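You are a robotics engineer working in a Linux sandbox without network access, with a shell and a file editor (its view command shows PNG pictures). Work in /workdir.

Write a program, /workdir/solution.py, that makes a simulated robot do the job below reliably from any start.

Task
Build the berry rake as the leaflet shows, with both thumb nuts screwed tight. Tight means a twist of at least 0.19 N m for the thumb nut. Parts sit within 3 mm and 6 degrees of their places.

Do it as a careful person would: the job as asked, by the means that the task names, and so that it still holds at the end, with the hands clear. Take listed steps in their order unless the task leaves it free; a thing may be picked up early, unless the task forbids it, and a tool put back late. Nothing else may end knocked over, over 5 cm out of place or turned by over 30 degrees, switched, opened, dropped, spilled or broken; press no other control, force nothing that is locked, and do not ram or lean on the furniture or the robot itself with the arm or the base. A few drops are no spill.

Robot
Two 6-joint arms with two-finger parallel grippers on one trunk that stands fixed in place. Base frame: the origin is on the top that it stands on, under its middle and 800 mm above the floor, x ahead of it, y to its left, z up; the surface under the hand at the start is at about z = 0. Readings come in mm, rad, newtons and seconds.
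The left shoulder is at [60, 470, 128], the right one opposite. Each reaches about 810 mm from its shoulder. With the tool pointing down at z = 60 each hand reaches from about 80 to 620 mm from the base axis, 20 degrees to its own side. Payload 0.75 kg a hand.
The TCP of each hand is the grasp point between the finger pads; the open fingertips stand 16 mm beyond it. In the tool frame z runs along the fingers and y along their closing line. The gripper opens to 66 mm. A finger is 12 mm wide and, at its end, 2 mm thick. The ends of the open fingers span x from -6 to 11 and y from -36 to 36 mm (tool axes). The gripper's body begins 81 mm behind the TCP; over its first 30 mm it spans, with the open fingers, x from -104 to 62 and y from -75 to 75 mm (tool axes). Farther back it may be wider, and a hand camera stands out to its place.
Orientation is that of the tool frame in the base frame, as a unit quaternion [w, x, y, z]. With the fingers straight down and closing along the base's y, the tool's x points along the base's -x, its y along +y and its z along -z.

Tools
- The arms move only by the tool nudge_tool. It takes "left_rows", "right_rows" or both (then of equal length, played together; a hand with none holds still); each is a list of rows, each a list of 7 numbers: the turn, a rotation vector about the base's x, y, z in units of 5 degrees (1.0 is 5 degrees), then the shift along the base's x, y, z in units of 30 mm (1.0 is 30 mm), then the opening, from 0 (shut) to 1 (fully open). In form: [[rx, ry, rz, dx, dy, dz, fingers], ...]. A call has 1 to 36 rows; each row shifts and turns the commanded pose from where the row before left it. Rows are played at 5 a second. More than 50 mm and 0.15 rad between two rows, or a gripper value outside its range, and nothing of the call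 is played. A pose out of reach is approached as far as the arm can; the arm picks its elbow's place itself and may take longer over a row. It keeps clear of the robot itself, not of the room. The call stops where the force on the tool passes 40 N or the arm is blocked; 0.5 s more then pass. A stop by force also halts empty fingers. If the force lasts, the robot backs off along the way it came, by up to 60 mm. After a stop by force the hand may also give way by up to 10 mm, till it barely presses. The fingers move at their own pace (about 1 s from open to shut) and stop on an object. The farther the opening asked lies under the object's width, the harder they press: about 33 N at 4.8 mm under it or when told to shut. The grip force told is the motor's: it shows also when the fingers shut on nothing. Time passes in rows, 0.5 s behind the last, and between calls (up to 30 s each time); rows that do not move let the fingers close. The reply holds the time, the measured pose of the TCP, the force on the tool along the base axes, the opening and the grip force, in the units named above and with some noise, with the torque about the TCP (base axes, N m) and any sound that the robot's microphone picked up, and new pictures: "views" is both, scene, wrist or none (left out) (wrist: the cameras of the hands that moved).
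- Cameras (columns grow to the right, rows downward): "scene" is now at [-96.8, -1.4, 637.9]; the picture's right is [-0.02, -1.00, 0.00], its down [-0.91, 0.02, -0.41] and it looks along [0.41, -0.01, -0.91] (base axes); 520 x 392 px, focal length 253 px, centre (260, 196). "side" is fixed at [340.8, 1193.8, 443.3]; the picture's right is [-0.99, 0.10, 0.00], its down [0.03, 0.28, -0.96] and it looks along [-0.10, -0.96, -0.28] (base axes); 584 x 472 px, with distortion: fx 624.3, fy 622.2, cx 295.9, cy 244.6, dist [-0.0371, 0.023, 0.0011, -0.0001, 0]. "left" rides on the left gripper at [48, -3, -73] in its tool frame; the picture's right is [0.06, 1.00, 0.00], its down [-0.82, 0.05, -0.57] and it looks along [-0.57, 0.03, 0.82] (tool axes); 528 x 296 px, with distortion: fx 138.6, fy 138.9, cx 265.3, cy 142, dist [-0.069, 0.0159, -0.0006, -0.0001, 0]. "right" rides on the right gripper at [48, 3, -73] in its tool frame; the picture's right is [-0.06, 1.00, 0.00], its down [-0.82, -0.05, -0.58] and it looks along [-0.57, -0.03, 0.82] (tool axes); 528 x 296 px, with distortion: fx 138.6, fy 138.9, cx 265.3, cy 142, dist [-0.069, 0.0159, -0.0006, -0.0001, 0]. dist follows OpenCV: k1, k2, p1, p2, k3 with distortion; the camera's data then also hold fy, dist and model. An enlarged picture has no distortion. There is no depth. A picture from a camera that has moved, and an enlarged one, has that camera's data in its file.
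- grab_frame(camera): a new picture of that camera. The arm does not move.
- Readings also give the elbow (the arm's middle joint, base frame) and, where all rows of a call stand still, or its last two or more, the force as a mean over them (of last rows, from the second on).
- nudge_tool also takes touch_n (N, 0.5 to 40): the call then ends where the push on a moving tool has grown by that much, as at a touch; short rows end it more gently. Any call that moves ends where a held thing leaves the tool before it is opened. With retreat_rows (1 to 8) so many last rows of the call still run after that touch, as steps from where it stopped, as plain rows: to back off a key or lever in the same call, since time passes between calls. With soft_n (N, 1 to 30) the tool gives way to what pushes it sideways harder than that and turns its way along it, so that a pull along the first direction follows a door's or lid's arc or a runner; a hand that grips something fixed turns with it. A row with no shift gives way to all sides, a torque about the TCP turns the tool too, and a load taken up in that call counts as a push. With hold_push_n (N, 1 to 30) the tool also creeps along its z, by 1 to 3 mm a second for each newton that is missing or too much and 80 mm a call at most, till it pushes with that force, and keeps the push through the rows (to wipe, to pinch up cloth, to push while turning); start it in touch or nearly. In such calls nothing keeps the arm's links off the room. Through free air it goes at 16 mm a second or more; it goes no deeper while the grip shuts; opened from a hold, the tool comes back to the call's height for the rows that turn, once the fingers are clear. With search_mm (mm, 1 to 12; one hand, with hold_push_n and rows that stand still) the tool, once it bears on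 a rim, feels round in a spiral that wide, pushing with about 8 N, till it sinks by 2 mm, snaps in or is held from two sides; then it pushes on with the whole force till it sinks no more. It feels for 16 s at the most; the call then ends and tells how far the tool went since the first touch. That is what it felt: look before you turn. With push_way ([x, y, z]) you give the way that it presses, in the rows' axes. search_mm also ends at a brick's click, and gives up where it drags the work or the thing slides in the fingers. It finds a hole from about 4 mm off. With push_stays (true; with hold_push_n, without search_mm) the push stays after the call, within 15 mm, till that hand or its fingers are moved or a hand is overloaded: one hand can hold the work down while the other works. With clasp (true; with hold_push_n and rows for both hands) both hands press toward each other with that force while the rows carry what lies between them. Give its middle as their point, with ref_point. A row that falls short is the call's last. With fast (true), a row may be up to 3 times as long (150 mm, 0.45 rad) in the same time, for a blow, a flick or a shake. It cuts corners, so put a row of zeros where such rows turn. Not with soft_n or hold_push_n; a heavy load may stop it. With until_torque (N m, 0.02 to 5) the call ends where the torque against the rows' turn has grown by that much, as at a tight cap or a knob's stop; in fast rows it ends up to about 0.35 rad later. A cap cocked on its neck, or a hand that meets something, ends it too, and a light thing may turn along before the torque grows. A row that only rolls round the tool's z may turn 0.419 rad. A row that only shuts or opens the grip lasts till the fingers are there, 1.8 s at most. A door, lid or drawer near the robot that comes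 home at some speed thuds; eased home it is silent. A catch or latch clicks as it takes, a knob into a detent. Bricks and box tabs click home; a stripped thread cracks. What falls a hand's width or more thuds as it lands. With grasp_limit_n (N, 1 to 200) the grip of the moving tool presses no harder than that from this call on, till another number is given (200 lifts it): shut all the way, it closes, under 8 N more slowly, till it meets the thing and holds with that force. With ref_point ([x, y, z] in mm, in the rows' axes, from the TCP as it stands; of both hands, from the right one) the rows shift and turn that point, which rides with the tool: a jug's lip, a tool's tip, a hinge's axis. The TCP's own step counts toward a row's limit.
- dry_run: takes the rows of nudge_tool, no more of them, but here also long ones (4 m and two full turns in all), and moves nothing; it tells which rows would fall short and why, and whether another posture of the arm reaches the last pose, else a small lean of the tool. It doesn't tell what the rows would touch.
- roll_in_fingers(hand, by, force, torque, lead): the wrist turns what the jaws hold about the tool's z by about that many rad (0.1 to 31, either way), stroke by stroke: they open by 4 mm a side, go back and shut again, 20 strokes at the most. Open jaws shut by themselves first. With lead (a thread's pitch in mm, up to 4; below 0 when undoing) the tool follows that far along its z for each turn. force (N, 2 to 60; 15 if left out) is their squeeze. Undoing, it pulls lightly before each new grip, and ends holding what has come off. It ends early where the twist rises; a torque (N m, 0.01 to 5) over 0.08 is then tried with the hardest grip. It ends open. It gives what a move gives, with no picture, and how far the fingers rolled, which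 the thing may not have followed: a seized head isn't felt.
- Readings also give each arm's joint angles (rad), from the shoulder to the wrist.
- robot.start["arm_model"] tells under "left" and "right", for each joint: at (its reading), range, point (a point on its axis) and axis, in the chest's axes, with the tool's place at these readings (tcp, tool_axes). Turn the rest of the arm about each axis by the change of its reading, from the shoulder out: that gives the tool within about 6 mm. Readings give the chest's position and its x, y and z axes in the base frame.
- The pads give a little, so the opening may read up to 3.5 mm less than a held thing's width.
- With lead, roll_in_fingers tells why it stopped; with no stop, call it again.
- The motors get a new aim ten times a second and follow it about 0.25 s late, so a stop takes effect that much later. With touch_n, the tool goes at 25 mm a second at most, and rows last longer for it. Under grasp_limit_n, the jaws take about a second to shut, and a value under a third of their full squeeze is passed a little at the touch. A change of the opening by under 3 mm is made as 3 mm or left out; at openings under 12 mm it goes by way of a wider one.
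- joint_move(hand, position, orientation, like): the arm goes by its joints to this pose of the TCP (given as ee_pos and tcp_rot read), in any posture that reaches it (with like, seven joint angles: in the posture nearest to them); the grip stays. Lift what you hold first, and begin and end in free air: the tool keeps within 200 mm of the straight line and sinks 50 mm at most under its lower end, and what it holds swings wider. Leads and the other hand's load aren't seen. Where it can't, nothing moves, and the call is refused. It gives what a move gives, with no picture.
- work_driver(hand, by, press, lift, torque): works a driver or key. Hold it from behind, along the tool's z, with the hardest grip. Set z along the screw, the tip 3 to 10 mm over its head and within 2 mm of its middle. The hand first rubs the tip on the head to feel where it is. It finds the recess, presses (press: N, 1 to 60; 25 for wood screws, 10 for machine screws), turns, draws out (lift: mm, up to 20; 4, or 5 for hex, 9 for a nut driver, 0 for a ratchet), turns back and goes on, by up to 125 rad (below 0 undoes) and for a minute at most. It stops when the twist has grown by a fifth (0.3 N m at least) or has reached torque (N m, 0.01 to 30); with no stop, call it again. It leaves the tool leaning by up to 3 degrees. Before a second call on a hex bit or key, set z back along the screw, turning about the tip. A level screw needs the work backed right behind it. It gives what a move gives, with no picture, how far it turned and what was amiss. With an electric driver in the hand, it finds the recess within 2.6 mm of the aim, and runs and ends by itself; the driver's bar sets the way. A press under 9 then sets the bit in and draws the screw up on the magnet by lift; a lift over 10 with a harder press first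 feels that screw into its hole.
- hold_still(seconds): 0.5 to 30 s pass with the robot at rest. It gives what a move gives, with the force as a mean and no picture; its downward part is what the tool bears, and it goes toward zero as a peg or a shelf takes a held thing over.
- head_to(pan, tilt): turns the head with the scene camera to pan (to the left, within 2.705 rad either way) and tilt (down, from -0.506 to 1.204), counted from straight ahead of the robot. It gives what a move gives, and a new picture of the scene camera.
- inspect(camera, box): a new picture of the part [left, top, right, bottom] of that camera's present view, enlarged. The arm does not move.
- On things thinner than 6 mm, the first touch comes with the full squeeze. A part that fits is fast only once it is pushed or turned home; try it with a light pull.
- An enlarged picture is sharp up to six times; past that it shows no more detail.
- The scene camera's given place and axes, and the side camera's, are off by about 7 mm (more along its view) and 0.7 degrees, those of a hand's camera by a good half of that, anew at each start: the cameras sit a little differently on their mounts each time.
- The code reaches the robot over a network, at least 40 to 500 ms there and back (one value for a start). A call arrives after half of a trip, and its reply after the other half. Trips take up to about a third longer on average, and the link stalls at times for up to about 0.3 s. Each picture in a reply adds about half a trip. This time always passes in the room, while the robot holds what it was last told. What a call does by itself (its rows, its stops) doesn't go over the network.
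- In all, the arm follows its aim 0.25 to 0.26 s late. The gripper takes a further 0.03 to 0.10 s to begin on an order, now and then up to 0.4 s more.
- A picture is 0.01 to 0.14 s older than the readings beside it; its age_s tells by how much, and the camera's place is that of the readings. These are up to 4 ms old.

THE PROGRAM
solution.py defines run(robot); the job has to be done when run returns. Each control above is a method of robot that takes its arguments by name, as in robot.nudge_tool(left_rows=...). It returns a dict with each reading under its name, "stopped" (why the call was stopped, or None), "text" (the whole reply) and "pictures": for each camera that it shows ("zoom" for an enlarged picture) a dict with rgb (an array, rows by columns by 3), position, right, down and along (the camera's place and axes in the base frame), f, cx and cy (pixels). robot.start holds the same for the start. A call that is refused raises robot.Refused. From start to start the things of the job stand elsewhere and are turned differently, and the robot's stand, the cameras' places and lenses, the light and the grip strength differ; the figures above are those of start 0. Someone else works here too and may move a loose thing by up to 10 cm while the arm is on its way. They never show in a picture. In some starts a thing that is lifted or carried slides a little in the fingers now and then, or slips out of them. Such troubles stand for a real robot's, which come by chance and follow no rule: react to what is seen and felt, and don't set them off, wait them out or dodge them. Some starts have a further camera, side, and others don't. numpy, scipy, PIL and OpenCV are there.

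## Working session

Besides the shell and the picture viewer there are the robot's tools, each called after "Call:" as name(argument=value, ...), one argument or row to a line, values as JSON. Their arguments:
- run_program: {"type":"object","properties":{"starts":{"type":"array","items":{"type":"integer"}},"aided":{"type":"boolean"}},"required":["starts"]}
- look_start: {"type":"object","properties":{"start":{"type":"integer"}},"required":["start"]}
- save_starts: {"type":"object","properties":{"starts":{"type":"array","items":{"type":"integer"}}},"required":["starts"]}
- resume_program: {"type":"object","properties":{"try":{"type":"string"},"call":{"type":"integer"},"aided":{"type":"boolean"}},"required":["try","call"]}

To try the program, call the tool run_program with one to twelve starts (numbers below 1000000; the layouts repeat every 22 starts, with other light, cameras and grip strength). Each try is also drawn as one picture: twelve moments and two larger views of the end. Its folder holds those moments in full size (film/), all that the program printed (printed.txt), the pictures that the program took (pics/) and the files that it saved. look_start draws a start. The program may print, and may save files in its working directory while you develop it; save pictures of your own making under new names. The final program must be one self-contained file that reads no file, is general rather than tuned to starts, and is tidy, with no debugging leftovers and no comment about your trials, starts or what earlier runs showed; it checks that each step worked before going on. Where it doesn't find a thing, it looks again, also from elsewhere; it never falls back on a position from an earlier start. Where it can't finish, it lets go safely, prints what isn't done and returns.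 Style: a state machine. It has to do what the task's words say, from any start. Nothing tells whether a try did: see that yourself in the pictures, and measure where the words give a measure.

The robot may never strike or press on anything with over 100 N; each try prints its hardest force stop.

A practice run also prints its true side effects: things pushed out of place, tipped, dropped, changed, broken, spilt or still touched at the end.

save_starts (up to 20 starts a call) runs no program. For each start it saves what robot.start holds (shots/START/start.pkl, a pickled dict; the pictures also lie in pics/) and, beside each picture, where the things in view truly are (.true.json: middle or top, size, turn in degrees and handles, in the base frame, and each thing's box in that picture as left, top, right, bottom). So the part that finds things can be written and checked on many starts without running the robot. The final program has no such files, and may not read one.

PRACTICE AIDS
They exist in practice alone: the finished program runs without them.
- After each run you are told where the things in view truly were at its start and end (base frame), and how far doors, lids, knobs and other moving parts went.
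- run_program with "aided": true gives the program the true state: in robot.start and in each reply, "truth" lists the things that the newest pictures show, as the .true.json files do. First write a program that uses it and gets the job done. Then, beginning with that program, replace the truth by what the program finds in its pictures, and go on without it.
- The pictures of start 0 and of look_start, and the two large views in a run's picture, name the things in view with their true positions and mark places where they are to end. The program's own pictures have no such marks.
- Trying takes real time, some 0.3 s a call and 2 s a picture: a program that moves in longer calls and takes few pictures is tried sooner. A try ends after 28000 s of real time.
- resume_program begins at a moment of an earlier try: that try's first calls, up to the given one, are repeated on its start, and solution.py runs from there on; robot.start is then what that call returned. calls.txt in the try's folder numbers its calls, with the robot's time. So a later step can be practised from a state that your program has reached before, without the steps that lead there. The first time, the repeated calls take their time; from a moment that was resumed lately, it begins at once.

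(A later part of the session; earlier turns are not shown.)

```bash
cd /workdir && cat src/30_kinds.py && cat dev/hooks.py dev/drop.py build.sh
```

```text
# ---------------------------------------------------------------- how each sort of part is handled

# Fingertips that reach under a part let it go from a little way up: the gap. The lie is how the part is turned for the pinch.
Pinch = namedtuple('Pinch', 'tool width cost gap lie', defaults=[0.0, np.eye(4)])
LEANS = (0, 15, -15, 30, -30, 42, -42)
GATE_FLAT = pose(ry=84)


def pinches(x, z, width, yaws, leans, cost=0.0, y=0.0, gap=0.0):
    """Ways to hold a part, as tool poses in its frame; a leaning fingertip stays as low as an upright one."""
    return [Pinch(grasp(x, y, z + 4 * abs(np.sin(np.radians(lean))), yaw, lean), width, cost + abs(lean) / 10, gap)
            for yaw in yaws for lean in leans]


def lying(lie, ways):
    """Pinches that are given for a part turned so, in its own frame."""
    return [pinch._replace(tool=inv(lie) @ pinch.tool, lie=lie) for pinch in ways]


def comb_rescues():
    """On its back, the tines leave room only for a corner of the fingertip; on its spine, they pass between the fingers."""
    return [pinch for y in (0, 14, -14)
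            for pinch in lying(COMB_TWIN.turn, pinches(0, 8.5, 21.8, (90, -90), (42, -42), abs(y) / 12, y))
            + lying(pose(ry=90), pinches(7, -3, 14, (90, -90), LEANS[:5], abs(y) / 12, y))]


def side_rescues():
    """From edge to edge, behind the place where the other hand takes it."""
    return [pinch for k in (1, -1) for x, y, width in ((36, 28, 56), (50, 28, 56), (63, 28, 56), (80, 33.1, 45.8))
            for pinch in lying(pose(rx=90 * k), pinches(x, -1.5, width, (0, 180), LEANS[:5], x / 20, -k * y))]


def gate_pinches():
    """By its rod; one that lies flat is taken from edge to edge, put in as it lay, and swings down when it is let go."""
    return pinches(0, -3.5, 8.5, (90, -90), LEANS) + lying(GATE_FLAT, pinches(-12.8, -0.5, 34.1, (90, -90), LEANS, 10.0))


def gate_rescues():
    """By a pin, which stands out beyond whatever the gate lies on or against; the wrist leans away from the flap."""
    ways = [pinch for k in (1, -1) for y in (63, -63)
            for pinch in pinches(0, -0.5, 5.5, (90 * k,), np.sign(-k * y) * np.array([0, 15, 30]), y=y, gap=4.0)]
    return [pinch._replace(lie=GATE_FLAT) for swing in (62, 73, 84, 95, 106) for pinch in lying(pose(ry=swing), ways)]


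def handle_rescues():
    """By an end of its grip: the upper one where it lies on its side, either where it lies on the grip."""
    return (lying(pose(ry=55), pinches(20.1, 51, 22, (0, 180), LEANS))
            + [pinch for x in (32, -32) for pinch in lying(pose(rx=138), pinches(x, -41, 22, (0, 180), LEANS, y=-31.4))])


def nut_pinches():
    """Across two flats of the rim, the deeper the better; an upright tool has the nut on its own axis."""
    return [Pinch(pose(z=z, rz=yaw) @ pose(ry=180 - lean) @ pose(z=depth - TIP_Z), 25.5, cost + abs(lean) / 10)
            for z, depth, cost in ((11, 7.5, 0), (11, 3, 8), (13, 2, 10)) for yaw in (0, 180)
            for lean in (0, 15, -15, 30, -30, 45, -45, 60, -60, 90, -90, 135, -135, 180)]


@dataclass
class Kind:
    shape: Shape
    colours: tuple              # its materials; it is sought by the first
    pinches: list
    marks: list                 # the points that have to meet their counterparts
    entry: float                # height over the seat at which they do
    play: float                 # how far off they may then be
    rests: list                 # the ways it can lie, as turns about x and y
    turns: tuple = (0,)         # turns about z that leave it the same
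    peek: float = 0.0           # how far in front of its seat it is held so as not to hide the studs
    proud: float = 0.0          # height over the seat at which it comes to rest
    spin: float = 0.0           # how far it may be turned about its z without that showing from afar
    rescues: list = ()          # pinches that lift it, for the other hand or a better place, when it has fallen over
    twin: Twin = None

    @property
    def material(self):
        return self.colours[0]


KINDS = {
    'comb': Kind(COMB, ('steel',), [p for y in (0, 14, -14, 24, -24) for p in pinches(0, 7, 21.8, (90, -90), LEANS, abs(y) / 12, y)],
                 [(0, 35, 0), (0, -35, 0)], 18, 0.6, [(0, 0), (0, 90)], rescues=comb_rescues(), twin=COMB_TWIN),
    'side': Kind(SIDE, ('red',), [p for x in (2, -6, -14) for p in pinches(x, 42 + min(x + 6, 0) * 0.45, 8, (0, 180), LEANS, (2 - x) / 4)],
                 SIDE_TONGUE, SLOT_DEPTH, 0.4, [(0, 0), (90, 0), (-90, 0)], rescues=side_rescues()),
    'gate': Kind(GATE, ('blue',), gate_pinches(), [(0, 65, 0), (0, -65, 0)], 8, 0.9,
                 [(0, 0), (0, 55), (0, 84), (0, 108)], (0, 180), rescues=gate_rescues(), twin=GATE_TWIN),
    'top': Kind(TOP, ('wood',), pinches(0, -4, 58, (90, -90), LEANS, gap=6.0) + pinches(0, 2.5, 58, (90, -90), LEANS, 4.0),
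                [(15, 50, 0), (15, -50, 0)], 32, 0.5, [(0, 0)], peek=60, twin=TOP_TWIN),
    'handle': Kind(HANDLE, ('blue', 'red'), pinches(0, 42, 22, (0, 180), LEANS), [(0, 50, 0), (0, -50, 0)], 22, 0.6,
                   [(0, 0), (0, 55), (138, 0)], (0, 180), peek=32, rescues=handle_rescues()),
    'nut': Kind(NUT, ('brass',), nut_pinches(), [(0, 0, 0)], 16, 0.5,
                [(0, 0), (0, 35), (0, 90), (0, 180)], tuple(range(0, 360, NUT_FACET)), proud=THREAD_LENGTH, spin=10.0),
}


class Part:
    def __init__(self, name, kind):
        self.name, self.kind = name, KINDS[kind]
        self.shape = self.kind.shape
        self.T = None           # where it was last seen
        self.seat = None        # its pose in the body's frame, once it is fitted there
        self.screwed = self.tight = False
        self.leads = []         # where it may have come to lie after it left the fingers
        self.doubtful = False   # whether it may be the other way round than T says

    def loose(self):
        """Whether it is known to lie somewhere outside the rake."""
        return self.T is not None and self.seat is None

    def middle(self):
        return apply(self.T, self.shape.middle)


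class World:
    """The parts board, the rake's body and the parts, in the base frame."""
    MAST = Shape([rod((0, 0, 0), (-45, 0, 640), 32, weight=0), lathe([(50, 0), (50, 25)], weight=0)])

    def __init__(self):
        self.board = self.body = None
        self.other_hand = []    # its shapes, while the hands are near each other
        self.parts = {name: Part(name, name.split()[-1])
                      for name in ('comb', 'near side', 'far side', 'gate', 'top', 'handle', 'first nut', 'second nut')}

    def lay_out(self, board):
        """Expects the parts that have a holder in it."""
        self.board, self.body = board, board @ BODY_HOME
        homes = zip(('near side', 'far side', 'gate', 'top', 'handle'), SIDE_HOMES + (GATE_HOME, TOP_HOME, HANDLE_HOME))
        for name, home in homes:
            self.parts[name].T = board @ home

    def move_body(self, T):
        self.body = T
        for part in self.parts.values():
            if part.seat is not None:
                part.T = T @ part.seat

    def rake(self, without=None):
        """The rake as far as it is built, in the body's frame."""
        return [(BODY, np.eye(4))] + [(p.shape, p.seat) for p in self.parts.values() if p.seat is not None and p is not without]

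    def standing(self, without=None):
        parts = [(p.shape, p.T) for p in self.parts.values() if p.T is not None and p is not without]
        return [(BOARD, self.board), (BODY, self.body)] + parts + self.other_hand

    def on_board(self, point, margin=0.0):
        return bool(BOARD.solids[0].holds(apply(inv(self.board), [(point[0], point[1], 5)]), margin)[0])

    def levels(self, view, uv, radius):
        """The heights at which a thing of that radius, seen at this pixel, may lie: on the board, the table or the rake."""
        found = list({BOARD_TOP * self.on_board(view.on_level(uv, BOARD_TOP + 7), margin) for margin in (radius, -radius)})
        tops = []
        for shape, seat in self.rake():
            T = self.body @ seat
            for solid in shape.rough:
                top = apply(T, solid.points)[:, 2].max()
                if solid.holds(apply(inv(T), [view.on_level(uv, top + 7) - (0, 0, 8)]), 2.0)[0]:
                    tops.append(top)
        return found + sorted(set(np.round(tops)))[-2:]

    def landing(self, part, T):
        """The pose T, lowered till the part meets something."""
        while self.clearance(apply(T, part.shape.cloud), part) > 2:
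            T = shifted(T, z=-2)
        return T

    def in_the_way(self, part, T):
        """Whether a part lying at T is on the ground that the finished rake takes up, or hard by it."""
        x, y, _ = apply(inv(self.body) @ T, part.shape.cloud).T
        return bool(((x > -140) & (x < 60) & (np.abs(y) < 84)).any())

    def in_workspace(self, point):
        x, y, _ = apply(inv(self.board), point)
        return -280 < x < 150 and -400 < y < 520

    def over_ground(self, cloud):
        """How far the points keep over the board and the table."""
        x, y, z = apply(inv(self.board), cloud).T
        return (z - BOARD_TOP * ((np.abs(x) < BOARD.high[0] - 2) & (np.abs(y) < BOARD.high[1] - 2))).min()

    def room(self, cloud, without=None):
        """How far the points keep from the holders, the rake and the parts; below zero where they reach into one."""
        things = [(HOLDERS, self.board)] + self.standing(without)[1:]
        return min(shape.distance(apply(inv(T), cloud)) for shape, T in things)

    def clearance(self, cloud, without=None):
        """How far the points keep from all that stands here, and from the clutter behind and beside the board."""
        local = apply(inv(self.board), cloud)
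        x, y, z = local.T
        clutter = min((127 + 0.6 * z - x).min() / 1.17, np.maximum(y + 385, z - 240).min(), np.maximum(520 - y, z - 120).min())
        return min(z.min(), clutter, BOARD.distance(local), self.MAST.distance(cloud), self.room(cloud, without))


# ======== DEV HOOKS
import pickle, sys, time, os
from PIL import Image
_LAST = [0]; _LOG = open('log.txt', 'w'); _N = [0, 0]; _JOB = [None]; _TRUTH = {}
def log(*a):
    j = _JOB[0]
    print('[%d %.0f]' % (_N[0], j.link.readings['clock'] if j else 0), *a, file=_LOG, flush=True)
np.set_printoptions(suppress=True, linewidth=200, precision=2)
def tw(t): return np.r_[np.degrees(t[:3]), t[3:]].round(2)
_print = print
def print(*a, **k):
    if 'file' in k: return _print(*a, **k)
    log('PRINT', *a)
    if not str(a[0]).startswith('the ') or LOUD: _print('[%d]' % _N[0], *a)
LOUD = False
_call = Link.call
def call(self, tool, **k):
    _N[0] += 1
    r = _call(self, tool, **k)
    t = r.get('truth')
    if t:
        _TRUTH['now'] = t if isinstance(t, list) else t['things']
    if r.get('stopped'): log('STOPPED', tool, r['stopped'])
    if tool not in ('nudge_tool', 'inspect', 'head_to', 'grab_frame') or 'ound' in r['text']: log('TEXT', tool, {a: b for a, b in k.items() if 'rows' not in a}, ' / '.join(l for l in r['text'].split('\n') if not l.startswith(('left_', 'right_', 'chest', 'head', 'clock')))[:400])
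    return r
Link.call = call
def _overlay(view, group, T, occ, name):
    im = (255 * (view.rgb / 255) ** 0.7).astype(np.uint8); s = 1.5
    im = cv2.resize(im, None, fx=s, fy=s, interpolation=cv2.INTER_CUBIC)
    o = Outline(view, group, T, occ, 900)
    for u, v in o.at(T)[1] if len(o.P) else ():
        cv2.circle(im, (int(((u + .5) * s - .5) * 16), int(((v + .5) * s - .5) * 16)), 12, (0, 255, 0), -1, cv2.LINE_AA, 4)
    Image.fromarray(im).save(name, quality=88)
_search = Fitter.search
def _fsearch(self, *a, **k):
    f = _search(self, *a, **k); who = sys._getframe(1).f_code.co_name
    if who == 'fitted':
        who = sys._getframe(2).f_code.co_name
        if a[0] in (200, 150, 400):
            if f.match > _LAST[0] + 0.02: log('  wide', who, '%.2f' % f.match, tw(twist_between(self.guess, f.T, self.pivot)))
            return f
    _LAST[0] = f.match; _N[1] += 1
    name = 'f%03d_%s.jpg' % (_N[1], who)
    log('  fit', name, 'match %.2f n %d' % (f.match, f.count), tw(twist_between(self.guess, f.T, self.pivot)))
    _overlay(self.views[0], self.group, f.T, self.occluders, name)
    return f
Fitter.search = _fsearch
_identify = identify
def identify(view, part, point, world, fingers=()):
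    f = _identify(view, part, point, world, fingers); _N[1] += 1; name = 'f%03d_identify.jpg' % _N[1]
    if f.T is not None:
        log('  identify', name, part.name, 'match %.2f n %d' % (f.match, f.count), apply(f.T, part.shape.middle), 'yaw %.0f tilt %.0f' % (yaw_of(f.T), tilt_of(f.T)))
        _overlay(view, [(part.shape, np.eye(4))], f.T, [], name)
    return f
_settle = Arm.settle
def settle(self, goal, within, points=((TIP_X, 0, TIP_Z),), *a, **k):
    n = _N[0]; r = _settle(self, goal, within, points, *a, **k)
    if not r or _N[0] - n > 3 or min(within) < 0.8: log('  settle', r, _N[0] - n, (apply(self.tool, points) - apply(goal, points)).round(1).tolist())
    return r
_drive = Arm.drive; _DR = open('drives.pkl', 'wb')
def drive(self, path, chosen=None, *a, **k):
    q0, aim0, s0 = self.q, self.aim, self.slack; r = _drive(self, path, chosen, *a, **k)
    pickle.dump(dict(arm=self.name, n=_N[0], who=sys._getframe(2).f_code.co_name, q0=q0, q1=self.q, want=path[-1], rows=len(path), chosen=chosen, s0=s0, aim0=aim0, aim1=self.aim, play=self._play(), F=self.force), _DR); _DR.flush()
    return r
Arm.drive = drive
Arm.settle = settle
_move = Arm.move
def move(self, goal, *a, **k):
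    before = self.tool; r = _move(self, goal, *a, **k)
    if sys._getframe(1).f_code.co_name in ('sink', 'slot_in', 'let_down'):
        log('    ', sys._getframe(1).f_code.co_name, '%.1f>%.1f' % (before[2, 3] - goal[2, 3], before[2, 3] - self.tool[2, 3]), tw(twist_between(goal, self.tool))[3:5].round(1), 'F', self.force.round(0))
    return r
Arm.move = move
_grip = Arm.grip
def grip(self, o, **k):
    r = _grip(self, o, **k)
    if sys._getframe(1).f_code.co_name == 'stroke': return r
    log('  grip %.1f -> %.1f force %.0f' % (o, r, self.link.readings[self.name + '_gripper_force'])); return r
Arm.grip = grip
_roll = Arm.roll
def roll(self, angle, *a, **k):
    q = self.q[5]; r = _roll(self, angle, *a, **k)
    if k.get('until_torque', 0) > 0.15 or r: log('  roll %.0f went %.0f' % (angle, np.degrees(self.q[5] - q)), k, 'M', self.link.readings[self.name + '_moment'][2], 'F', self.force, 'open', self.opening, 'z %.1f' % self.tool[2, 3], bool(r))
    return r
Arm.roll = roll
def _nuts():
    t = _TRUTH.get('now', []); b = [x for x in t if x['name'] == 'rake body']
    return b and [int(wrap(x['yaw'] - b[0]['yaw'])) for x in sorted(t, key=lambda x: x['centre'][1]) if x['name'] == 'thumb nut' and x['centre'][2] > 90]
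_cs = Hand.check_seated
def check_seated(self, part, seat):
    r = _cs(self, part, seat)
    if sys._getframe(1).f_code.co_name != 'sight_nut': log('  off', part.name, tw(np.kron(np.eye(2), self.world.body[:3, :3].T) @ r), _nuts())
    return r
Hand.check_seated = check_seated
_sh = Hand.sight_held
def sight_held(self, *a, **k):
    before = self.arm.in_hand; r = _sh(self, *a, **k); t = tw(twist_between(before, self.arm.in_hand, np.array([TIP_X, 0, TIP_Z - 4])))
    if sys._getframe(1).f_code.co_name in ('fit_on', 'slot_in'): log('  heights', self.heights_over(sys._getframe(1).f_locals['seat']).round(1))
    if np.abs(t[:3]).max() > 4 or np.abs(t[3:]).max() > 2.5: log('PRINT slid', self.arm.held.name, t.round(0))
    return r
Hand.sight_held = sight_held
_ci = Hand.sight_nut
def sight_nut(self, nut):
    T = self.arm.tool; h = _ci(self, nut); log('  nut in tool', apply(inv(T), nut.middle()).round(1), 'h %.1f' % h[0], 'yaw %.0f' % (yaw_of(inv(self.world.body) @ nut.T) % 30), _nuts(), [a % 30 for a in _nuts() or []]); return h
Hand.sight_nut = sight_nut
_rl = Arm.relax
def relax(self, bias):
    T = self.tool; b = self.bias(); _rl(self, bias); who = sys._getframe(1).f_code.co_name
    log('  relax', who, 'push', (self.chain(self.q)[1][3:] @ (b - bias)).round(1), 'moved', (self.tool - T)[:3, 3].round(1), 'F', self.force.round(0))
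Arm.relax = relax
_mb = World.move_body
def move_body(self, T):
    _mb(self, T); log('  body', T[:3, 3].round(1), 'yaw %.1f tilt %.1f' % (yaw_of(T), tilt_of(T)))
World.move_body = move_body
def _dump(job, name):
    w = job.world
    d = dict(n=_N[0], state=name, number=job.number, board=w.board, body=w.body, corr=job.head.correction, whole=job.head.whole,
             parts={k: (p.T, p.seat, p.screwed) for k, p in w.parts.items()}, start={k: v for k, v in job.link.robot.start.items() if k != 'truth'}, hands={})
    d['whole'] = None if d['whole'] is None else dict(vars(d['whole']))
    d['start']['pictures'] = {k: v for k, v in d['start']['pictures'].items() if k in ('left', 'right')}
    for k, h in job.hands.items():
        a = h.arm
        d['hands'][k] = dict(error=a.error, covariance=a.covariance, slack=a.slack, order=a.order, aim=a.aim, in_hand=a.in_hand, held=a.held and a.held.name, pinch=h.pinch and tuple(h.pinch), q=a.q)
    t = job.transfer
    d['transfer'] = t and (t.cost, t.part.name, t.arm.name, tuple(t.pinch), t.start, t.goal, t.seat)
    pickle.dump(d, open('state_%d.pkl' % _N[0], 'wb'))
def restore(robot, path):
    d = pickle.load(open(path, 'rb')); now = robot.start
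    class R:
        start = d['start']; Refused = robot.Refused
        def __getattr__(s, n): return getattr(robot, n)
    job = Job(R()); _JOB[0] = job; w = job.world; _N[0] = d['n']
    job.link.readings = now if 'left_ee_pos' in now else job.link.call('hold_still', seconds=0.5)
    job.number, w.board, w.body, job.head.correction = d['number'], d['board'], d['body'], d['corr']
    job.head.whole = View.__new__(View); vars(job.head.whole).update(d['whole'])
    for k, v in d['parts'].items(): w.parts[k].T, w.parts[k].seat, w.parts[k].screwed = v; w.parts[k].tight = v[2]
    for k, v in d['hands'].items():
        h = job.hands[k]; a = h.arm
        a.error, a.covariance, a.slack, a.order, a.aim, a.in_hand = (v[x] for x in ('error', 'covariance', 'slack', 'order', 'aim', 'in_hand'))
        h.calibrated = True; a.held = v['held'] and w.parts[v['held']]; h.pinch = v['pinch'] and Pinch(*v['pinch']); a.read()
    t = d['transfer']
    job.transfer = t and Transfer(t[0], w.parts[t[1]], job.hands[t[2]].arm, Pinch(*t[3]), *t[4:])
    return job, State[d['state'].upper()]
for _s in State:
    if _s is not State.END:
        def _wrap(name, f):
            def g(self):
                _JOB[0] = self
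                t = self.transfer
                log('==', name.upper(), '' if name not in ('pick',) else '%s %s cost %.1f lean %.0f yaw %.0f ->' % (t.part.name, t.arm.name, t.cost, np.degrees(np.arccos(-t.pinch.tool[2, 2])), yaw_of(t.start @ t.pinch.tool @ pose(ry=180))) + str(t.goal if t.goal is None else t.goal[:3, 3]) + ' tilt %.0f' % tilt_of(t.start))
                if name in ('locate', 'pick', 'fit', 'screw', 'recover', 'set_down', 'verify', 'finish', 'retighten', 'regrip', 'hand_over'): _dump(self, name)
                return f(self)
            return g
        setattr(Job, _s.name.lower(), _wrap(_s.name.lower(), getattr(Job, _s.name.lower())))
_owu = other_way_round
def other_way_round(*a):
    r = _owu(*a); log('  other way up %.2f' % r); return r
_mp = Planner.take_over
def _take_over(self, part, giver, held, seat):
    r = _mp(self, part, giver, held, seat)
    if sys._getframe(1).f_code.co_name == 'hand_over': log('  take over', r and (r.arm.name, round(r.cost, 1), r.start[:3, 3].round(0), apply(r.pinch.tool, (TIP_X, 0, TIP_Z)).round(0), r.pinch.tool[:3, 2].round(2), giver.solve(r.start @ held.tool), r.arm.solve(r.start @ r.pinch.tool), r.seat is not None))
    return r
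Planner.take_over = _take_over


# ======== DEV: deliberate drops, stop early
STOP_AT = 6; DROPS = {}; RESUME = None
_choose = Job.choose
def choose(self):
    s = _choose(self)
    if self.number >= STOP_AT: self.park(); _print('reached step', self.number); return State.END
    return s
Job.choose = choose
_onward = Job.onward
def onward(self):
    part, arm = self.transfer.part, self.hand.arm
    if DROPS.get(part.name) and self.transfer.goal is not None:
        DROPS[part.name] -= 1
        up = RNG.uniform(5, 55); a = RNG.uniform(0, 6.28); d = RNG.uniform(2, 12); tilt = RNG.normal(size=3) * (10, 10, 7)
        self.hand.rise(up, 15.0)
        goal = within_reach(arm, twisted(arm.tool, np.r_[np.radians(tilt), d * np.cos(a), d * np.sin(a), 0], arm.tool[:3, 3]))
        if goal is not None: arm.move(goal, 15.0)
        log('PRINT DROP', part.name, 'h %.0f' % self.hand.lowest(arm.tool), tilt.round(0))
        arm.grip(arm.opening + 22); arm.send([], rest=4); arm.grip(0)
        self.hand.check_hold()
    return _onward(self)
Job.onward = onward
def run(robot):
    global RNG
    RNG = np.random.default_rng(int(abs(robot.start.get('left_ee_pos', [1])[0]) * 10))
    if RESUME:
        job, state = restore(robot, RESUME)
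        return job.run(state)
    Job(robot).run()
#!/bin/bash
# usage: build.sh [extra dev files]
cd /workdir; cat src/*.py "$@" > solution.py; python3 -c "import ast;ast.parse(open('solution.py').read())"
```

```bash
cd /workdir && cat src/60_plan.py src/80_job.py
```

```text
# ---------------------------------------------------------------- planning

# The seat tells that the goal is in the rake; with no goal, the part is lifted for the other hand to take.
Transfer = namedtuple('Transfer', 'cost part arm pinch start goal seat')


def within_reach(arm, T):
    """T, drawn toward the shoulder as far as the arm needs; None if that doesn't help."""
    inward = unit(arm.shoulder[:2] - T[:2, 3])
    for distance in (0, 10, 20, 35, 50, 75, 100, 140, 190):
        nearer = shifted(T, *(inward * distance))
        if arm.solve(nearer) is not None:
            return nearer
    return None


def route(world, arm, goal):
    """The lowest way up, across and down to the goal that keeps clear, as three lists of joint angles."""
    def clear(T):
        return world.clearance(arm.cloud(T), arm.held)

    room = 18.0 if arm.held is None else 24.0
    needs = (min(clear(arm.tool) - 2, room), room, min(clear(goal) - 2, room))
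    best = (-np.inf, None)
    for extra in (0, 15, 30, 45, 60, 80, 105, 135, 170, 210, 260, 320):
        height = min(arm.tool[2, 3], goal[2, 3]) + extra
        up, over = (within_reach(arm, shifted(T, z=max(0, height - T[2, 3]))) for T in (arm.tool, goal))
        legs = [None] if up is None or over is None else [arm.line(None, up), arm.line(up, over, 30), arm.line(over, goal)]
        if all(leg is not None for leg in legs):
            poses = [[arm.true_tool(q) for q in leg] for leg in legs]
            poses[1].append(up)
            spare = min(clear(T) - need for leg, need in zip(poses, needs) for T in leg)
            best = max(best, (spare, legs), key=lambda b: b[0])
            if spare >= 0:
                break
    if best[0] < 9 - room:
        raise Setback('no clear way')
    return best[1]


def effort(world, arm, part, T, pinch, lift):
    """What it costs this arm to hold the part at T with this pinch and lift it; None where it can't."""
    tool = T @ pinch.tool
    if tool[2, 2] > -np.cos(np.radians(50)) or abs(tool[2, 1]) > 0.4:
        return None
    q = arm.solve(shifted(tool, z=lift), 1.0)
    if q is None or arm.solve(tool, 1.0) is None:
        return None
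    fingers = gripper_cloud(min(pinch.width + 8, arm.FULL_OPENING))
    gap = min(world.clearance(apply(shifted(tool, z=up), fingers), part) for up in (0, 12, 30))
    stretch = np.linalg.norm(apply(tool, (0, 0, -200)) - arm.shoulder)
    strain = max(0, stretch - 550) / 20 + 0.3 * max(0, abs(q[5]) - 2) + 4 * abs(tool[2, 1])
    return None if gap < 1.5 else max(0, 6 - gap) + strain


def alike(part, T):
    """The poses that can't be told from T."""
    return [T @ pose(rz=turn) for turn in part.kind.turns]


def apart(held, pinch):
    """Whether a second gripper can come in to its pinch beside the one that holds the part."""
    first = (held.tool, held.width + 9)
    pairs = [pair for back in (0, 25, 55) for pair in permutations([first, (pinch.tool @ pose(z=-back), pinch.width + 10)])]
    return all(shape.distance(apply(inv(T) @ tool, gripper_cloud(opening))) > 7
               for (tool, opening), other in pairs for shape, T in gripper_shapes(*other))


class Planner:
    """Chooses hand and pinch for the parts as they lie now."""
    DETOUR = 9.0

    def __init__(self, world, arms, failed=()):
        """failed lists the transfers that have gone wrong; grips like theirs count as dearer."""
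        self.world, self.arms, self.known = world, arms, {}
        self.failed = [(plan.arm, plan.start @ plan.pinch.tool) for plan in failed]

    def distrust(self, arm, tool):
        twists = [twist_between(tried, tool) for other, tried in self.failed if other is arm]
        return 3.0 * sum(np.linalg.norm(twist[:3]) < 0.2 and np.linalg.norm(twist[3:]) < 10 for twist in twists)

    def cheapest(self, arm, part, T, pinch, lift):
        """The least effort over the poses like T, with that pose; None if none serves."""
        key = (arm, part, T.tobytes(), id(pinch), lift)
            costs = [(effort(self.world, arm, part, like, pinch, lift), like) for like in alike(part, T)]
            costs = [(cost + self.distrust(arm, like @ pinch.tool) + 2 * (n > 0 and part.shape is not NUT), like)
                     for n, (cost, like) in enumerate(costs) if cost is not None]
            self.known[key] = min(costs, key=lambda c: c[0], default=None)

    def delivery(self, arm, part, pinch, goal, seat):
        """The effort of setting the part down at the goal, with its pose there and that pose in the rake; or None."""
        lift = 20 if seat is None else part.kind.entry + 10 - pinch.gap
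        found = self.cheapest(arm, part, shifted(goal @ pinch.lie, z=pinch.gap), pinch, lift)
        return found and (*found, None if seat is None else inv(self.world.body) @ shifted(found[1], z=-pinch.gap))

    def transfer(self, part, start, goal, seat=None, limit=np.inf):
        """The best way for one hand to take the part from start to goal, or None."""
        best = None
        for pinch in sorted(part.kind.pinches, key=lambda p: p.cost):
            if pinch.cost >= limit or (part.shape is NUT and seat is not None and tilt_of(pinch.tool) < 175):
                continue
            for arm in self.arms:
                taking = self.cheapest(arm, part, start, pinch, 25)
                giving = taking and self.delivery(arm, part, pinch, goal, seat)
                cost = giving and pinch.cost + taking[0] + giving[0]
                if giving and cost < limit:
                    limit, best = cost, Transfer(cost, part, arm, pinch, taking[1], *giving[1:])
        return best

    def free_places(self, part, turns):
        """Poses in which the part would lie on the board with room around it, the handiest first."""
        world = self.world
        spots = [apply(world.board, (x, y, 0)) for x in (-65, 0) for y in range(-280, 321, 40)]
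        for spot in sorted(spots, key=lambda spot: np.hypot(spot[0] - 200, spot[1] + 40)):
            for turn in turns:
                T = resting(part.shape, world.board @ turn, spot, BOARD_TOP)
                if (all(map(world.on_board, apply(T, part.shape.corners))) and not world.in_the_way(part, T)
                        and world.room(apply(T, part.shape.cloud), part) > 20):
                    yield T

    def stations(self, part, turns):
        """Places where the part can be left for another grip, as (pose, seat or None); a side can only stand in a slot."""
        world = self.world
        if part.shape is SIDE:
            places = [(world.body @ seat, seat) for seat in SIDE_SEATS.values()]
            sides = [p for p in world.parts.values() if p.shape is SIDE and p.T is not None]
            return [(T, seat) for T, seat in places if all(np.linalg.norm(p.T[:3, 3] - T[:3, 3]) > 20 for p in sides)]
        return [] if part.shape is GATE else [(T, None) for T in islice(self.free_places(part, turns), 8)]

    def way_down(self, arm, pinch):
        """The free place on the board that suits the part in this arm's hand best, held with that pinch; or None."""
        part = arm.held
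        turns = [pose(rz=yaw) @ pinch.lie for yaw in range(0, 360, 45)]
        places = [shifted(T, z=pinch.gap) for T in islice(self.free_places(part, turns), 80)]
        costs = [(effort(self.world, arm, part, T, pinch, 30), T) for T in places]
        costs = [(cost + np.linalg.norm((T - arm.tool)[:2, 3]) / 200, T) for cost, T in costs if cost is not None]
        return min(costs, key=lambda c: c[0], default=(None, None))[1]

    def aside(self, part):
        """A transfer that sets the part down, upright if it can, out of the way."""
        for tilt in (0, 90) if part.shape is NUT else (0,):
            turns = [pose(ry=tilt, rz=yaw) for yaw in (0, 90, 180, 270)[:1 if part.shape is NUT and not tilt else 4]]
            best = None
            for station, in_rake in self.stations(part, turns):
                best = self.transfer(part, part.T, station, in_rake, np.inf if best is None else best.cost - 1) or best
            if best:
                return best
        return None

    def meeting_place(self, part, giver, held, taker, pinch):
        """A pose of the part in the air at which both hands reach their pinches, each from its own side; or None."""
        a, b = held.tool[:3, 2], pinch.tool[:3, 2]
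        up, across = unit(-a - b), unit(a - b)
        fork = frame(np.c_[np.cross(across, up), across, up], (held.tool + pinch.tool)[:3, 3] / 2)
        tools = ((giver, held.tool), (taker, pinch.tool), (giver, held.tool @ pose(z=-50)), (taker, pinch.tool @ pose(z=-55)))
        cloud = np.vstack([part.shape.cloud] + [apply(tool, gripper_cloud(Arm.FULL_OPENING)) for _, tool in tools[:2]])
        for z, x, yaw, tilt in product((160, 200, 250, 300), (220, 170), (0, 35, -35), (0, 15, -15)):
            T = pose(x, 0, z, rx=tilt, rz=yaw + 90 * (1 + giver.side)) @ inv(fork)
            postures = (arm.solve(T @ tool, 15.0) for arm, tool in tools)
            if all(q is not None and q[4] > 0.42 and abs(q[3]) < 1.7 and abs(q[5]) < 2.8 for q in postures):
                if self.world.clearance(apply(T, cloud), part) > 27:
                    return T
        return None

    def take_over(self, part, giver, held, seat):
        """The best transfer by which the other hand takes the part from the giver to its seat or to a station; or None."""
        taker = next(arm for arm in self.arms if arm is not giver)
        goals = [(0, self.world.body @ seat, seat)]
        goals += [(self.DETOUR, *station) for station in self.stations(part, [pose(rz=yaw) for yaw in (0, 90, -90)])]
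        options = [(pinch.cost + extra + giving[0], pinch, giving) for pinch in part.kind.pinches if apart(held, pinch)
                   for extra, goal, in_rake in goals for giving in [self.delivery(taker, part, pinch, goal, in_rake)] if giving]
        tried = set()
        for cost, pinch, giving in sorted(options, key=lambda option: option[0]):
            if id(pinch) not in tried and len(tried) < 8:
                tried.add(id(pinch))
                place = self.meeting_place(part, giver, held, taker, pinch)
                if place is not None:
                    return Transfer(cost + place[2, 3] / 40, part, taker, pinch, place, *giving[1:])
        return None

    def rescue(self, part, seat):
        """The best way to lift a part that has fallen over: for the other hand to take, or else to lay it down in the clear."""
        takings = [(pinch.cost + taking[0], arm, pinch, taking[1]) for pinch in part.kind.rescues for arm in self.arms
                   for taking in [self.cheapest(arm, part, part.T, pinch, 25)] if taking]
        limit, best = np.inf, None
        for cost, arm, pinch, start in sorted(takings, key=lambda taking: taking[0]):
            second = cost + 4 < limit and self.take_over(part, arm, pinch, seat)
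            cost += second.cost if second else 10 * self.DETOUR
            if cost < limit:
                limit, best = cost, Transfer(cost, part, arm, pinch, start, None, None)
        return best

    def step(self, parts, seat):
        """The next transfer toward fitting one of these parts at the seat: straight there, by a station or by the other hand."""
        goal = self.world.body @ seat
        plans = [self.transfer(part, part.T, goal, seat) for part in parts]
        best = min(filter(None, plans), key=lambda plan: plan.cost, default=None)
        limit = np.inf if best is None else best.cost - self.DETOUR
        for part in parts:
            turns = [pose(rz=yaw) for yaw in ((0,) if part.shape is NUT else (0, 90, -90))]
            for station, in_rake in self.stations(part, turns) if limit > 0 else ():
                second = self.transfer(part, station, goal, seat, limit)
                first = second and self.transfer(part, part.T, station, in_rake, limit - second.cost)
                if first:
                    limit, best = first.cost + second.cost - 1, first
        for part in parts:
            best = best or self.aside(part) or self.rescue(part, seat)
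        return best


# ---------------------------------------------------------------- the job

Step = namedtuple('Step', 'name parts seat')
SIDES, NUTS = ('near side', 'far side'), ('first nut', 'second nut')
STEPS = (Step('comb', ('comb',), COMB_SEAT),
         Step('right side', SIDES, SIDE_SEATS['right']), Step('left side', SIDES, SIDE_SEATS['left']),
         Step('gate', ('gate',), GATE_SEAT), Step('top board', ('top',), TOP_SEAT), Step('handle', ('handle',), HANDLE_SEAT),
         Step('right nut', NUTS, NUT_SEATS['right']), Step('left nut', NUTS, NUT_SEATS['left']))


class State(Enum):
    SURVEY = auto()
    CALIBRATE = auto()
    CHOOSE = auto()
    LOCATE = auto()
    SCOUT = auto()
    PLAN = auto()
    PICK = auto()
    HAND_OVER = auto()
    SET_DOWN = auto()
    FIT = auto()
    VERIFY = auto()
    SCREW = auto()
    RETIGHTEN = auto()
    RECOVER = auto()
    REGRIP = auto()
    GIVE_UP = auto()
    FINISH = auto()
    END = auto()


class Job:
    """The state machine; each state is the method of its name and returns the next state."""
    PATIENCE = 8
    # Places to look down from, in the board's frame: x, y and the tool's yaw.
    LOOKOUTS = {'right': ((-110, -20, 0), (30, -130, 90), (30, 130, -90), (-110, -260, 0), (40, -260, 0), (110, 0, 180)),
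                'left': ((-110, 180, 0), (40, 200, 0), (-110, 400, 0), (40, 400, 0))}

    def __init__(self, robot):
        self.link, self.world = Link(robot), World()
        self.head = Head(self.link, self.world)
        self.hands = {name: Hand(Arm(self.link, name), self.world) for name in ('right', 'left')}
        self.number = self.transfer = None
        self.setbacks, self.plans, self.failed, self.scouted = 0, 0, [], False

    def run(self, state=State.SURVEY):
        while state is not State.END:
            try:
                state = getattr(self, state.name.lower())()
            except (Setback, self.link.robot.Refused) as trouble:
                print('%s: %s' % (state.name.lower(), trouble))
                self.setbacks += 1
                if state in (State.PICK, State.HAND_OVER, State.SET_DOWN, State.FIT, State.VERIFY):
                    self.failed.append(self.transfer)
                state = State.RECOVER if self.setbacks <= self.PATIENCE else State.GIVE_UP

    # ---- what is known

    @property
    def step(self):
        return STEPS[self.number]

    @property
    def hand(self):
        return self.hands[self.transfer.arm.name]

    def planner(self):
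        return Planner(self.world, [hand.arm for hand in self.hands.values()], self.failed)

    def fitted(self, step):
        """The part that sits at this step's seat, if any."""
        for name in step.parts:
            part = self.world.parts[name]
            if part.seat is not None and np.allclose(part.seat[:3, 3], step.seat[:3, 3], atol=1):
                return part
        return None

    def done(self, step):
        part = self.fitted(step)
        return part is not None and (part.screwed or part.shape is not NUT)

    def candidates(self):
        """The parts that may serve for the present step."""
        taken = [self.fitted(step) for step in STEPS[:self.number]]
        return [self.world.parts[name] for name in self.step.parts if self.world.parts[name] not in taken]

    def park(self, but=None):
        for hand in self.hands.values():
            if hand is not but:
                hand.park()

    def onward(self):
        """The state that takes the held part on."""
        if self.transfer.goal is None:
            return State.HAND_OVER
        return State.SET_DOWN if self.transfer.seat is None else State.FIT

    def beside(self, other, action):
        """Does something with one hand while the other one counts as standing in the room."""
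        self.world.other_hand = gripper_shapes(other.arm.tool, other.arm.opening)
        try:
            action()
        finally:
            self.world.other_hand = []

    def hand_at(self, nut):
        """Brings the nearest hand that reaches a nut on its stud over it."""
        able = [hand for hand in self.hands.values() if hand.nut_grip(nut.seat, THREAD_LENGTH) is not None]
        if not able:
            raise Setback('no hand reaches the %s' % nut.name)
        hand = min(able, key=lambda hand: np.linalg.norm(hand.arm.tool[:3, 3] - nut.middle()))
        self.park(but=hand)
        hand.go_over_nut(nut)
        return hand

    def add_leads(self, plan):
        """A part that fell right over the place that it came from or was going to may be lying there."""
        part = plan.part
        if len(part.leads) == 1:
            places = [plan.start] + ([] if plan.seat is None else [self.world.body @ shifted(plan.seat, z=part.kind.proud)])
            part.leads[:0] = [T for T in places if np.linalg.norm(T[:2, 3] - part.leads[0][:2, 3]) < 15]

    def is_home(self, part, seat):
        """Looks whether the part sits at this seat, and notes it if it does."""
        off = self.hand.check_seated(part, shifted(seat, z=part.kind.proud))
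        distance = np.linalg.norm(off[3:])
        turn, most = (tilt_of(part.T), 8) if part.shape is NUT else (np.degrees(np.linalg.norm(off[:3])), 4)
        print('the %s sits %.1f mm and %.1f degrees off its place' % (part.name, distance, turn))
        highest = apply(inv(self.world.body @ seat) @ part.T, part.kind.marks)[:, 2].max() - part.kind.proud
        if distance < 2.5 and turn < most and highest < 3.2:
            part.seat = seat
        return part.seat is not None

    def fell_into_seat(self):
        """Whether the part that is about to be picked up already sits where it is to go."""
        part, seat = self.transfer.part, self.transfer.seat
        if seat is None or part.seat is not None:
            return False
        found = inv(self.world.body) @ part.T
        seat = min(alike(part, seat), key=lambda like: angle_between(like, found))
        off = twist_between(shifted(seat, z=part.kind.proud), found, apply(seat, part.shape.middle))
        return np.linalg.norm(off[3:]) < 5 and np.linalg.norm(off[:3]) < 0.3 and self.is_home(part, seat)

    # ---- the states

    def survey(self):
        self.park()
        self.head.find_board()
        for name in ('comb',) + NUTS:
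            self.world.parts[name].T = self.head.search(self.world.parts[name])
        return State.CALIBRATE

    def calibrate(self):
        for hand in reversed(self.hands.values()):
            if not hand.calibrated:
                hand.calibrate()
                hand.park()
        return State.CHOOSE

    def choose(self):
        number = next((n for n, step in enumerate(STEPS) if not self.done(step)), len(STEPS))
        if number != self.number:
            self.number, self.setbacks, self.plans, self.failed = number, 0, 0, []
        if number == len(STEPS):
            return State.RETIGHTEN
        return State.LOCATE if self.fitted(self.step) is None else State.SCREW

    def locate(self):
        """Makes sure of where the parts for this step lie, and of the loose ones that could be in their way."""
        self.park()
        self.scouted = False
        wanted = self.candidates()
        loose = [self.world.parts[name] for name in NUTS if self.number < 3]
        missing = []
        for part in wanted + loose:
            if part.seat is None and (part.T is None or self.head.confirm(part, part.T, spread(2, 2, 2, 2)) is None):
                part.T = None
                missing.append(part)
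        for part in missing:
            part.T = self.head.search(part)
        return State.SCOUT if all(part.T is None for part in wanted) or self.setbacks in (3, 5, 7) else State.PLAN

    def scout(self):
        """Looks for the parts with a hand's camera: where the head saw them, and then all over the board."""
        self.scouted = True
        for part in self.candidates():
            if part.seat is None:
                part.T = next((T for T in self.sightings(part) if T is not None), part.T)
        if all(part.T is None for part in self.candidates()):
            raise Setback('no %s is to be seen' % self.step.name)
        return State.PLAN

    def sightings(self, part):
        """What each hand in turn sees of the part."""
        rounds = [(self.hands[name], [(*apply(self.world.board, (x, y, 0))[:2], yaw) for x, y, yaw in places])
                  for name, places in self.LOOKOUTS.items()]
        if part.T is not None:
            x, y, _ = part.middle()
            hand = self.hands['left' if y > 0 else 'right']
            rounds.insert(0, (hand, [(x, y, yaw * -hand.arm.side) for yaw in (0, 90, -60)]))
        for hand, places in rounds:
            self.park(but=hand)
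            yield hand.scout(part, places)

    def plan(self):
        self.plans += 1
        if self.plans > 8 + 3 * self.setbacks:
            raise Setback('no headway is made with the %s' % self.step.name)
        world, planner = self.world, self.planner()
        wanted = [part for part in self.candidates() if part.T is not None]
        blocking = [part for part in world.parts.values() if self.number < 3
                    and part.loose() and part.shape is NUT and world.in_the_way(part, part.T)]
        self.transfer = blocking and planner.aside(blocking[0]) or planner.step(wanted, self.step.seat)
        if self.transfer is not None:
            return State.PICK
        if self.scouted:
            raise Setback('no grip serves for the %s' % self.step.name)
        return State.SCOUT

    def pick(self):
        self.park(but=self.hand)
        if not self.hand.approach(self.transfer):
            return State.PLAN
        if self.fell_into_seat():
            return State.CHOOSE
        self.hand.pick(self.transfer)
        return self.onward()

    def hand_over(self):
        """Rights a part that had fallen over by passing it to the other hand."""
        giver, part = self.hand, self.transfer.part
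        plan = self.planner().take_over(part, giver.arm, giver.present_pinch(), self.step.seat)
        if plan is None:
            return State.REGRIP
        taker = spare = self.hands[plan.arm.name]
        giver.hold_up(plan.start)
        try:
            self.beside(giver, lambda: taker.take_over(part, plan.pinch))
            self.transfer, spare = plan, giver
        finally:
            self.beside(self.hand, spare.back_away)
            part.T = None
        taker.check_hold()
        taker.sight_held()
        return self.onward()

    def set_down(self):
        self.hand.set_down(self.transfer.goal)
        return State.CHOOSE

    def fit(self):
        (self.hand.slot_in if self.transfer.part.shape is SIDE else self.hand.fit_on)(self.transfer.seat)
        self.hand.let_go()
        return State.VERIFY

    def verify(self):
        part, seat = self.transfer.part, self.transfer.seat
        if not self.is_home(part, levelled(seat, seat[2, 3])):
            raise Setback('the %s is not home' % part.name)
        return State.CHOOSE

    def screw(self):
        nut = self.fitted(self.step)
        hand = self.hand_at(nut)
        hand.run_down(nut)
        nut.tight = hand.tighten(nut, 2)
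        hand.let_go()
        off = hand.check_seated(nut, nut.seat)
        print('the %s is %s, %.1f mm over its place' % (self.step.name, 'tight' if nut.tight else 'down', off[5]))
        if off[5] > 2.0:
            raise Setback('the %s has stuck short of the handle' % self.step.name)
        if not nut.tight and not self.setbacks:
            raise Setback('the fingers slip on the %s' % self.step.name)
        nut.screwed = True
        return State.CHOOSE

    def retighten(self):
        """Tries the first nut again, now that the second one presses on the handle too."""
        nut = self.fitted(STEPS[-2])
        hand = self.hand_at(nut)
        nut.tight = hand.tighten(nut, 1)
        hand.let_go()
        return State.FINISH

    def recover(self):
        """Gets the hands clear, finds the rake again and goes on with what is still held."""
        if self.number is None:
            return State.SURVEY
        for hand in self.hands.values():
            if not hand.parked():
                hand.draw_back()
        self.park()
        self.head.find_rake()
        if self.transfer is None:
            return State.CHOOSE
        if self.hand.arm.held is None:
            self.add_leads(self.transfer)
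            return State.CHOOSE
        hand, goal, again = self.hand, self.transfer.goal, sum(plan is self.transfer for plan in self.failed) % 2
        if hand.sight_held(needed=False) and again and not hand.askew() and (goal is None or hand.can_set(goal, 20)):
            return self.onward()
        return State.REGRIP

    def regrip(self):
        """Puts down a part that lies badly in the fingers; one that can't stand by itself is set right on the board."""
        hand = self.hand
        stands = hand.arm.held.shape not in (SIDE, GATE) or tilt_of(hand.pinch.lie) > 1
        place = self.planner().way_down(hand.arm, hand.present_pinch() if stands else hand.pinch)
        if place is None:
            raise Setback('no place serves to put the %s down' % hand.arm.held.name)
        if stands:
            hand.set_down(place)
            return State.CHOOSE
        hand.square_up(place)
        return State.FIT

    def give_up(self):
        """Lays down what is held and gets the hands clear, as far as that can be done."""
        for hand in self.hands.values():
            for action in (hand.draw_back, lambda: self.lay_down(hand), hand.park):
                try:
                    if hand.calibrated and (hand.arm.held is not None or not hand.parked()):
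                        action()
                except (Setback, self.link.robot.Refused) as trouble:
                    print('give_up: %s' % trouble)
        print('not done: ' + (', '.join(step.name for step in STEPS if not self.done(step)) or 'the last check'))
        return State.END

    def lay_down(self, hand):
        if hand.arm.held is not None:
            place = self.planner().way_down(hand.arm, hand.present_pinch())
            if place is not None:
                hand.travel(hand.above(place @ inv(hand.arm.in_hand), 25, 12))
            hand.sink(hand.lowest(hand.arm.tool) + BOARD_TOP, 4.0)
            hand.ease()
            hand.let_go()

    def finish(self):
        self.park()
        unsure = [step.name for step in STEPS[-2:] if not self.fitted(step).tight]
        print('not done: the full torque on the ' + ' and the '.join(unsure) if unsure else 'the rake is built and both nuts are tight')
        return State.END


def run(robot):
    Job(robot).run()
```

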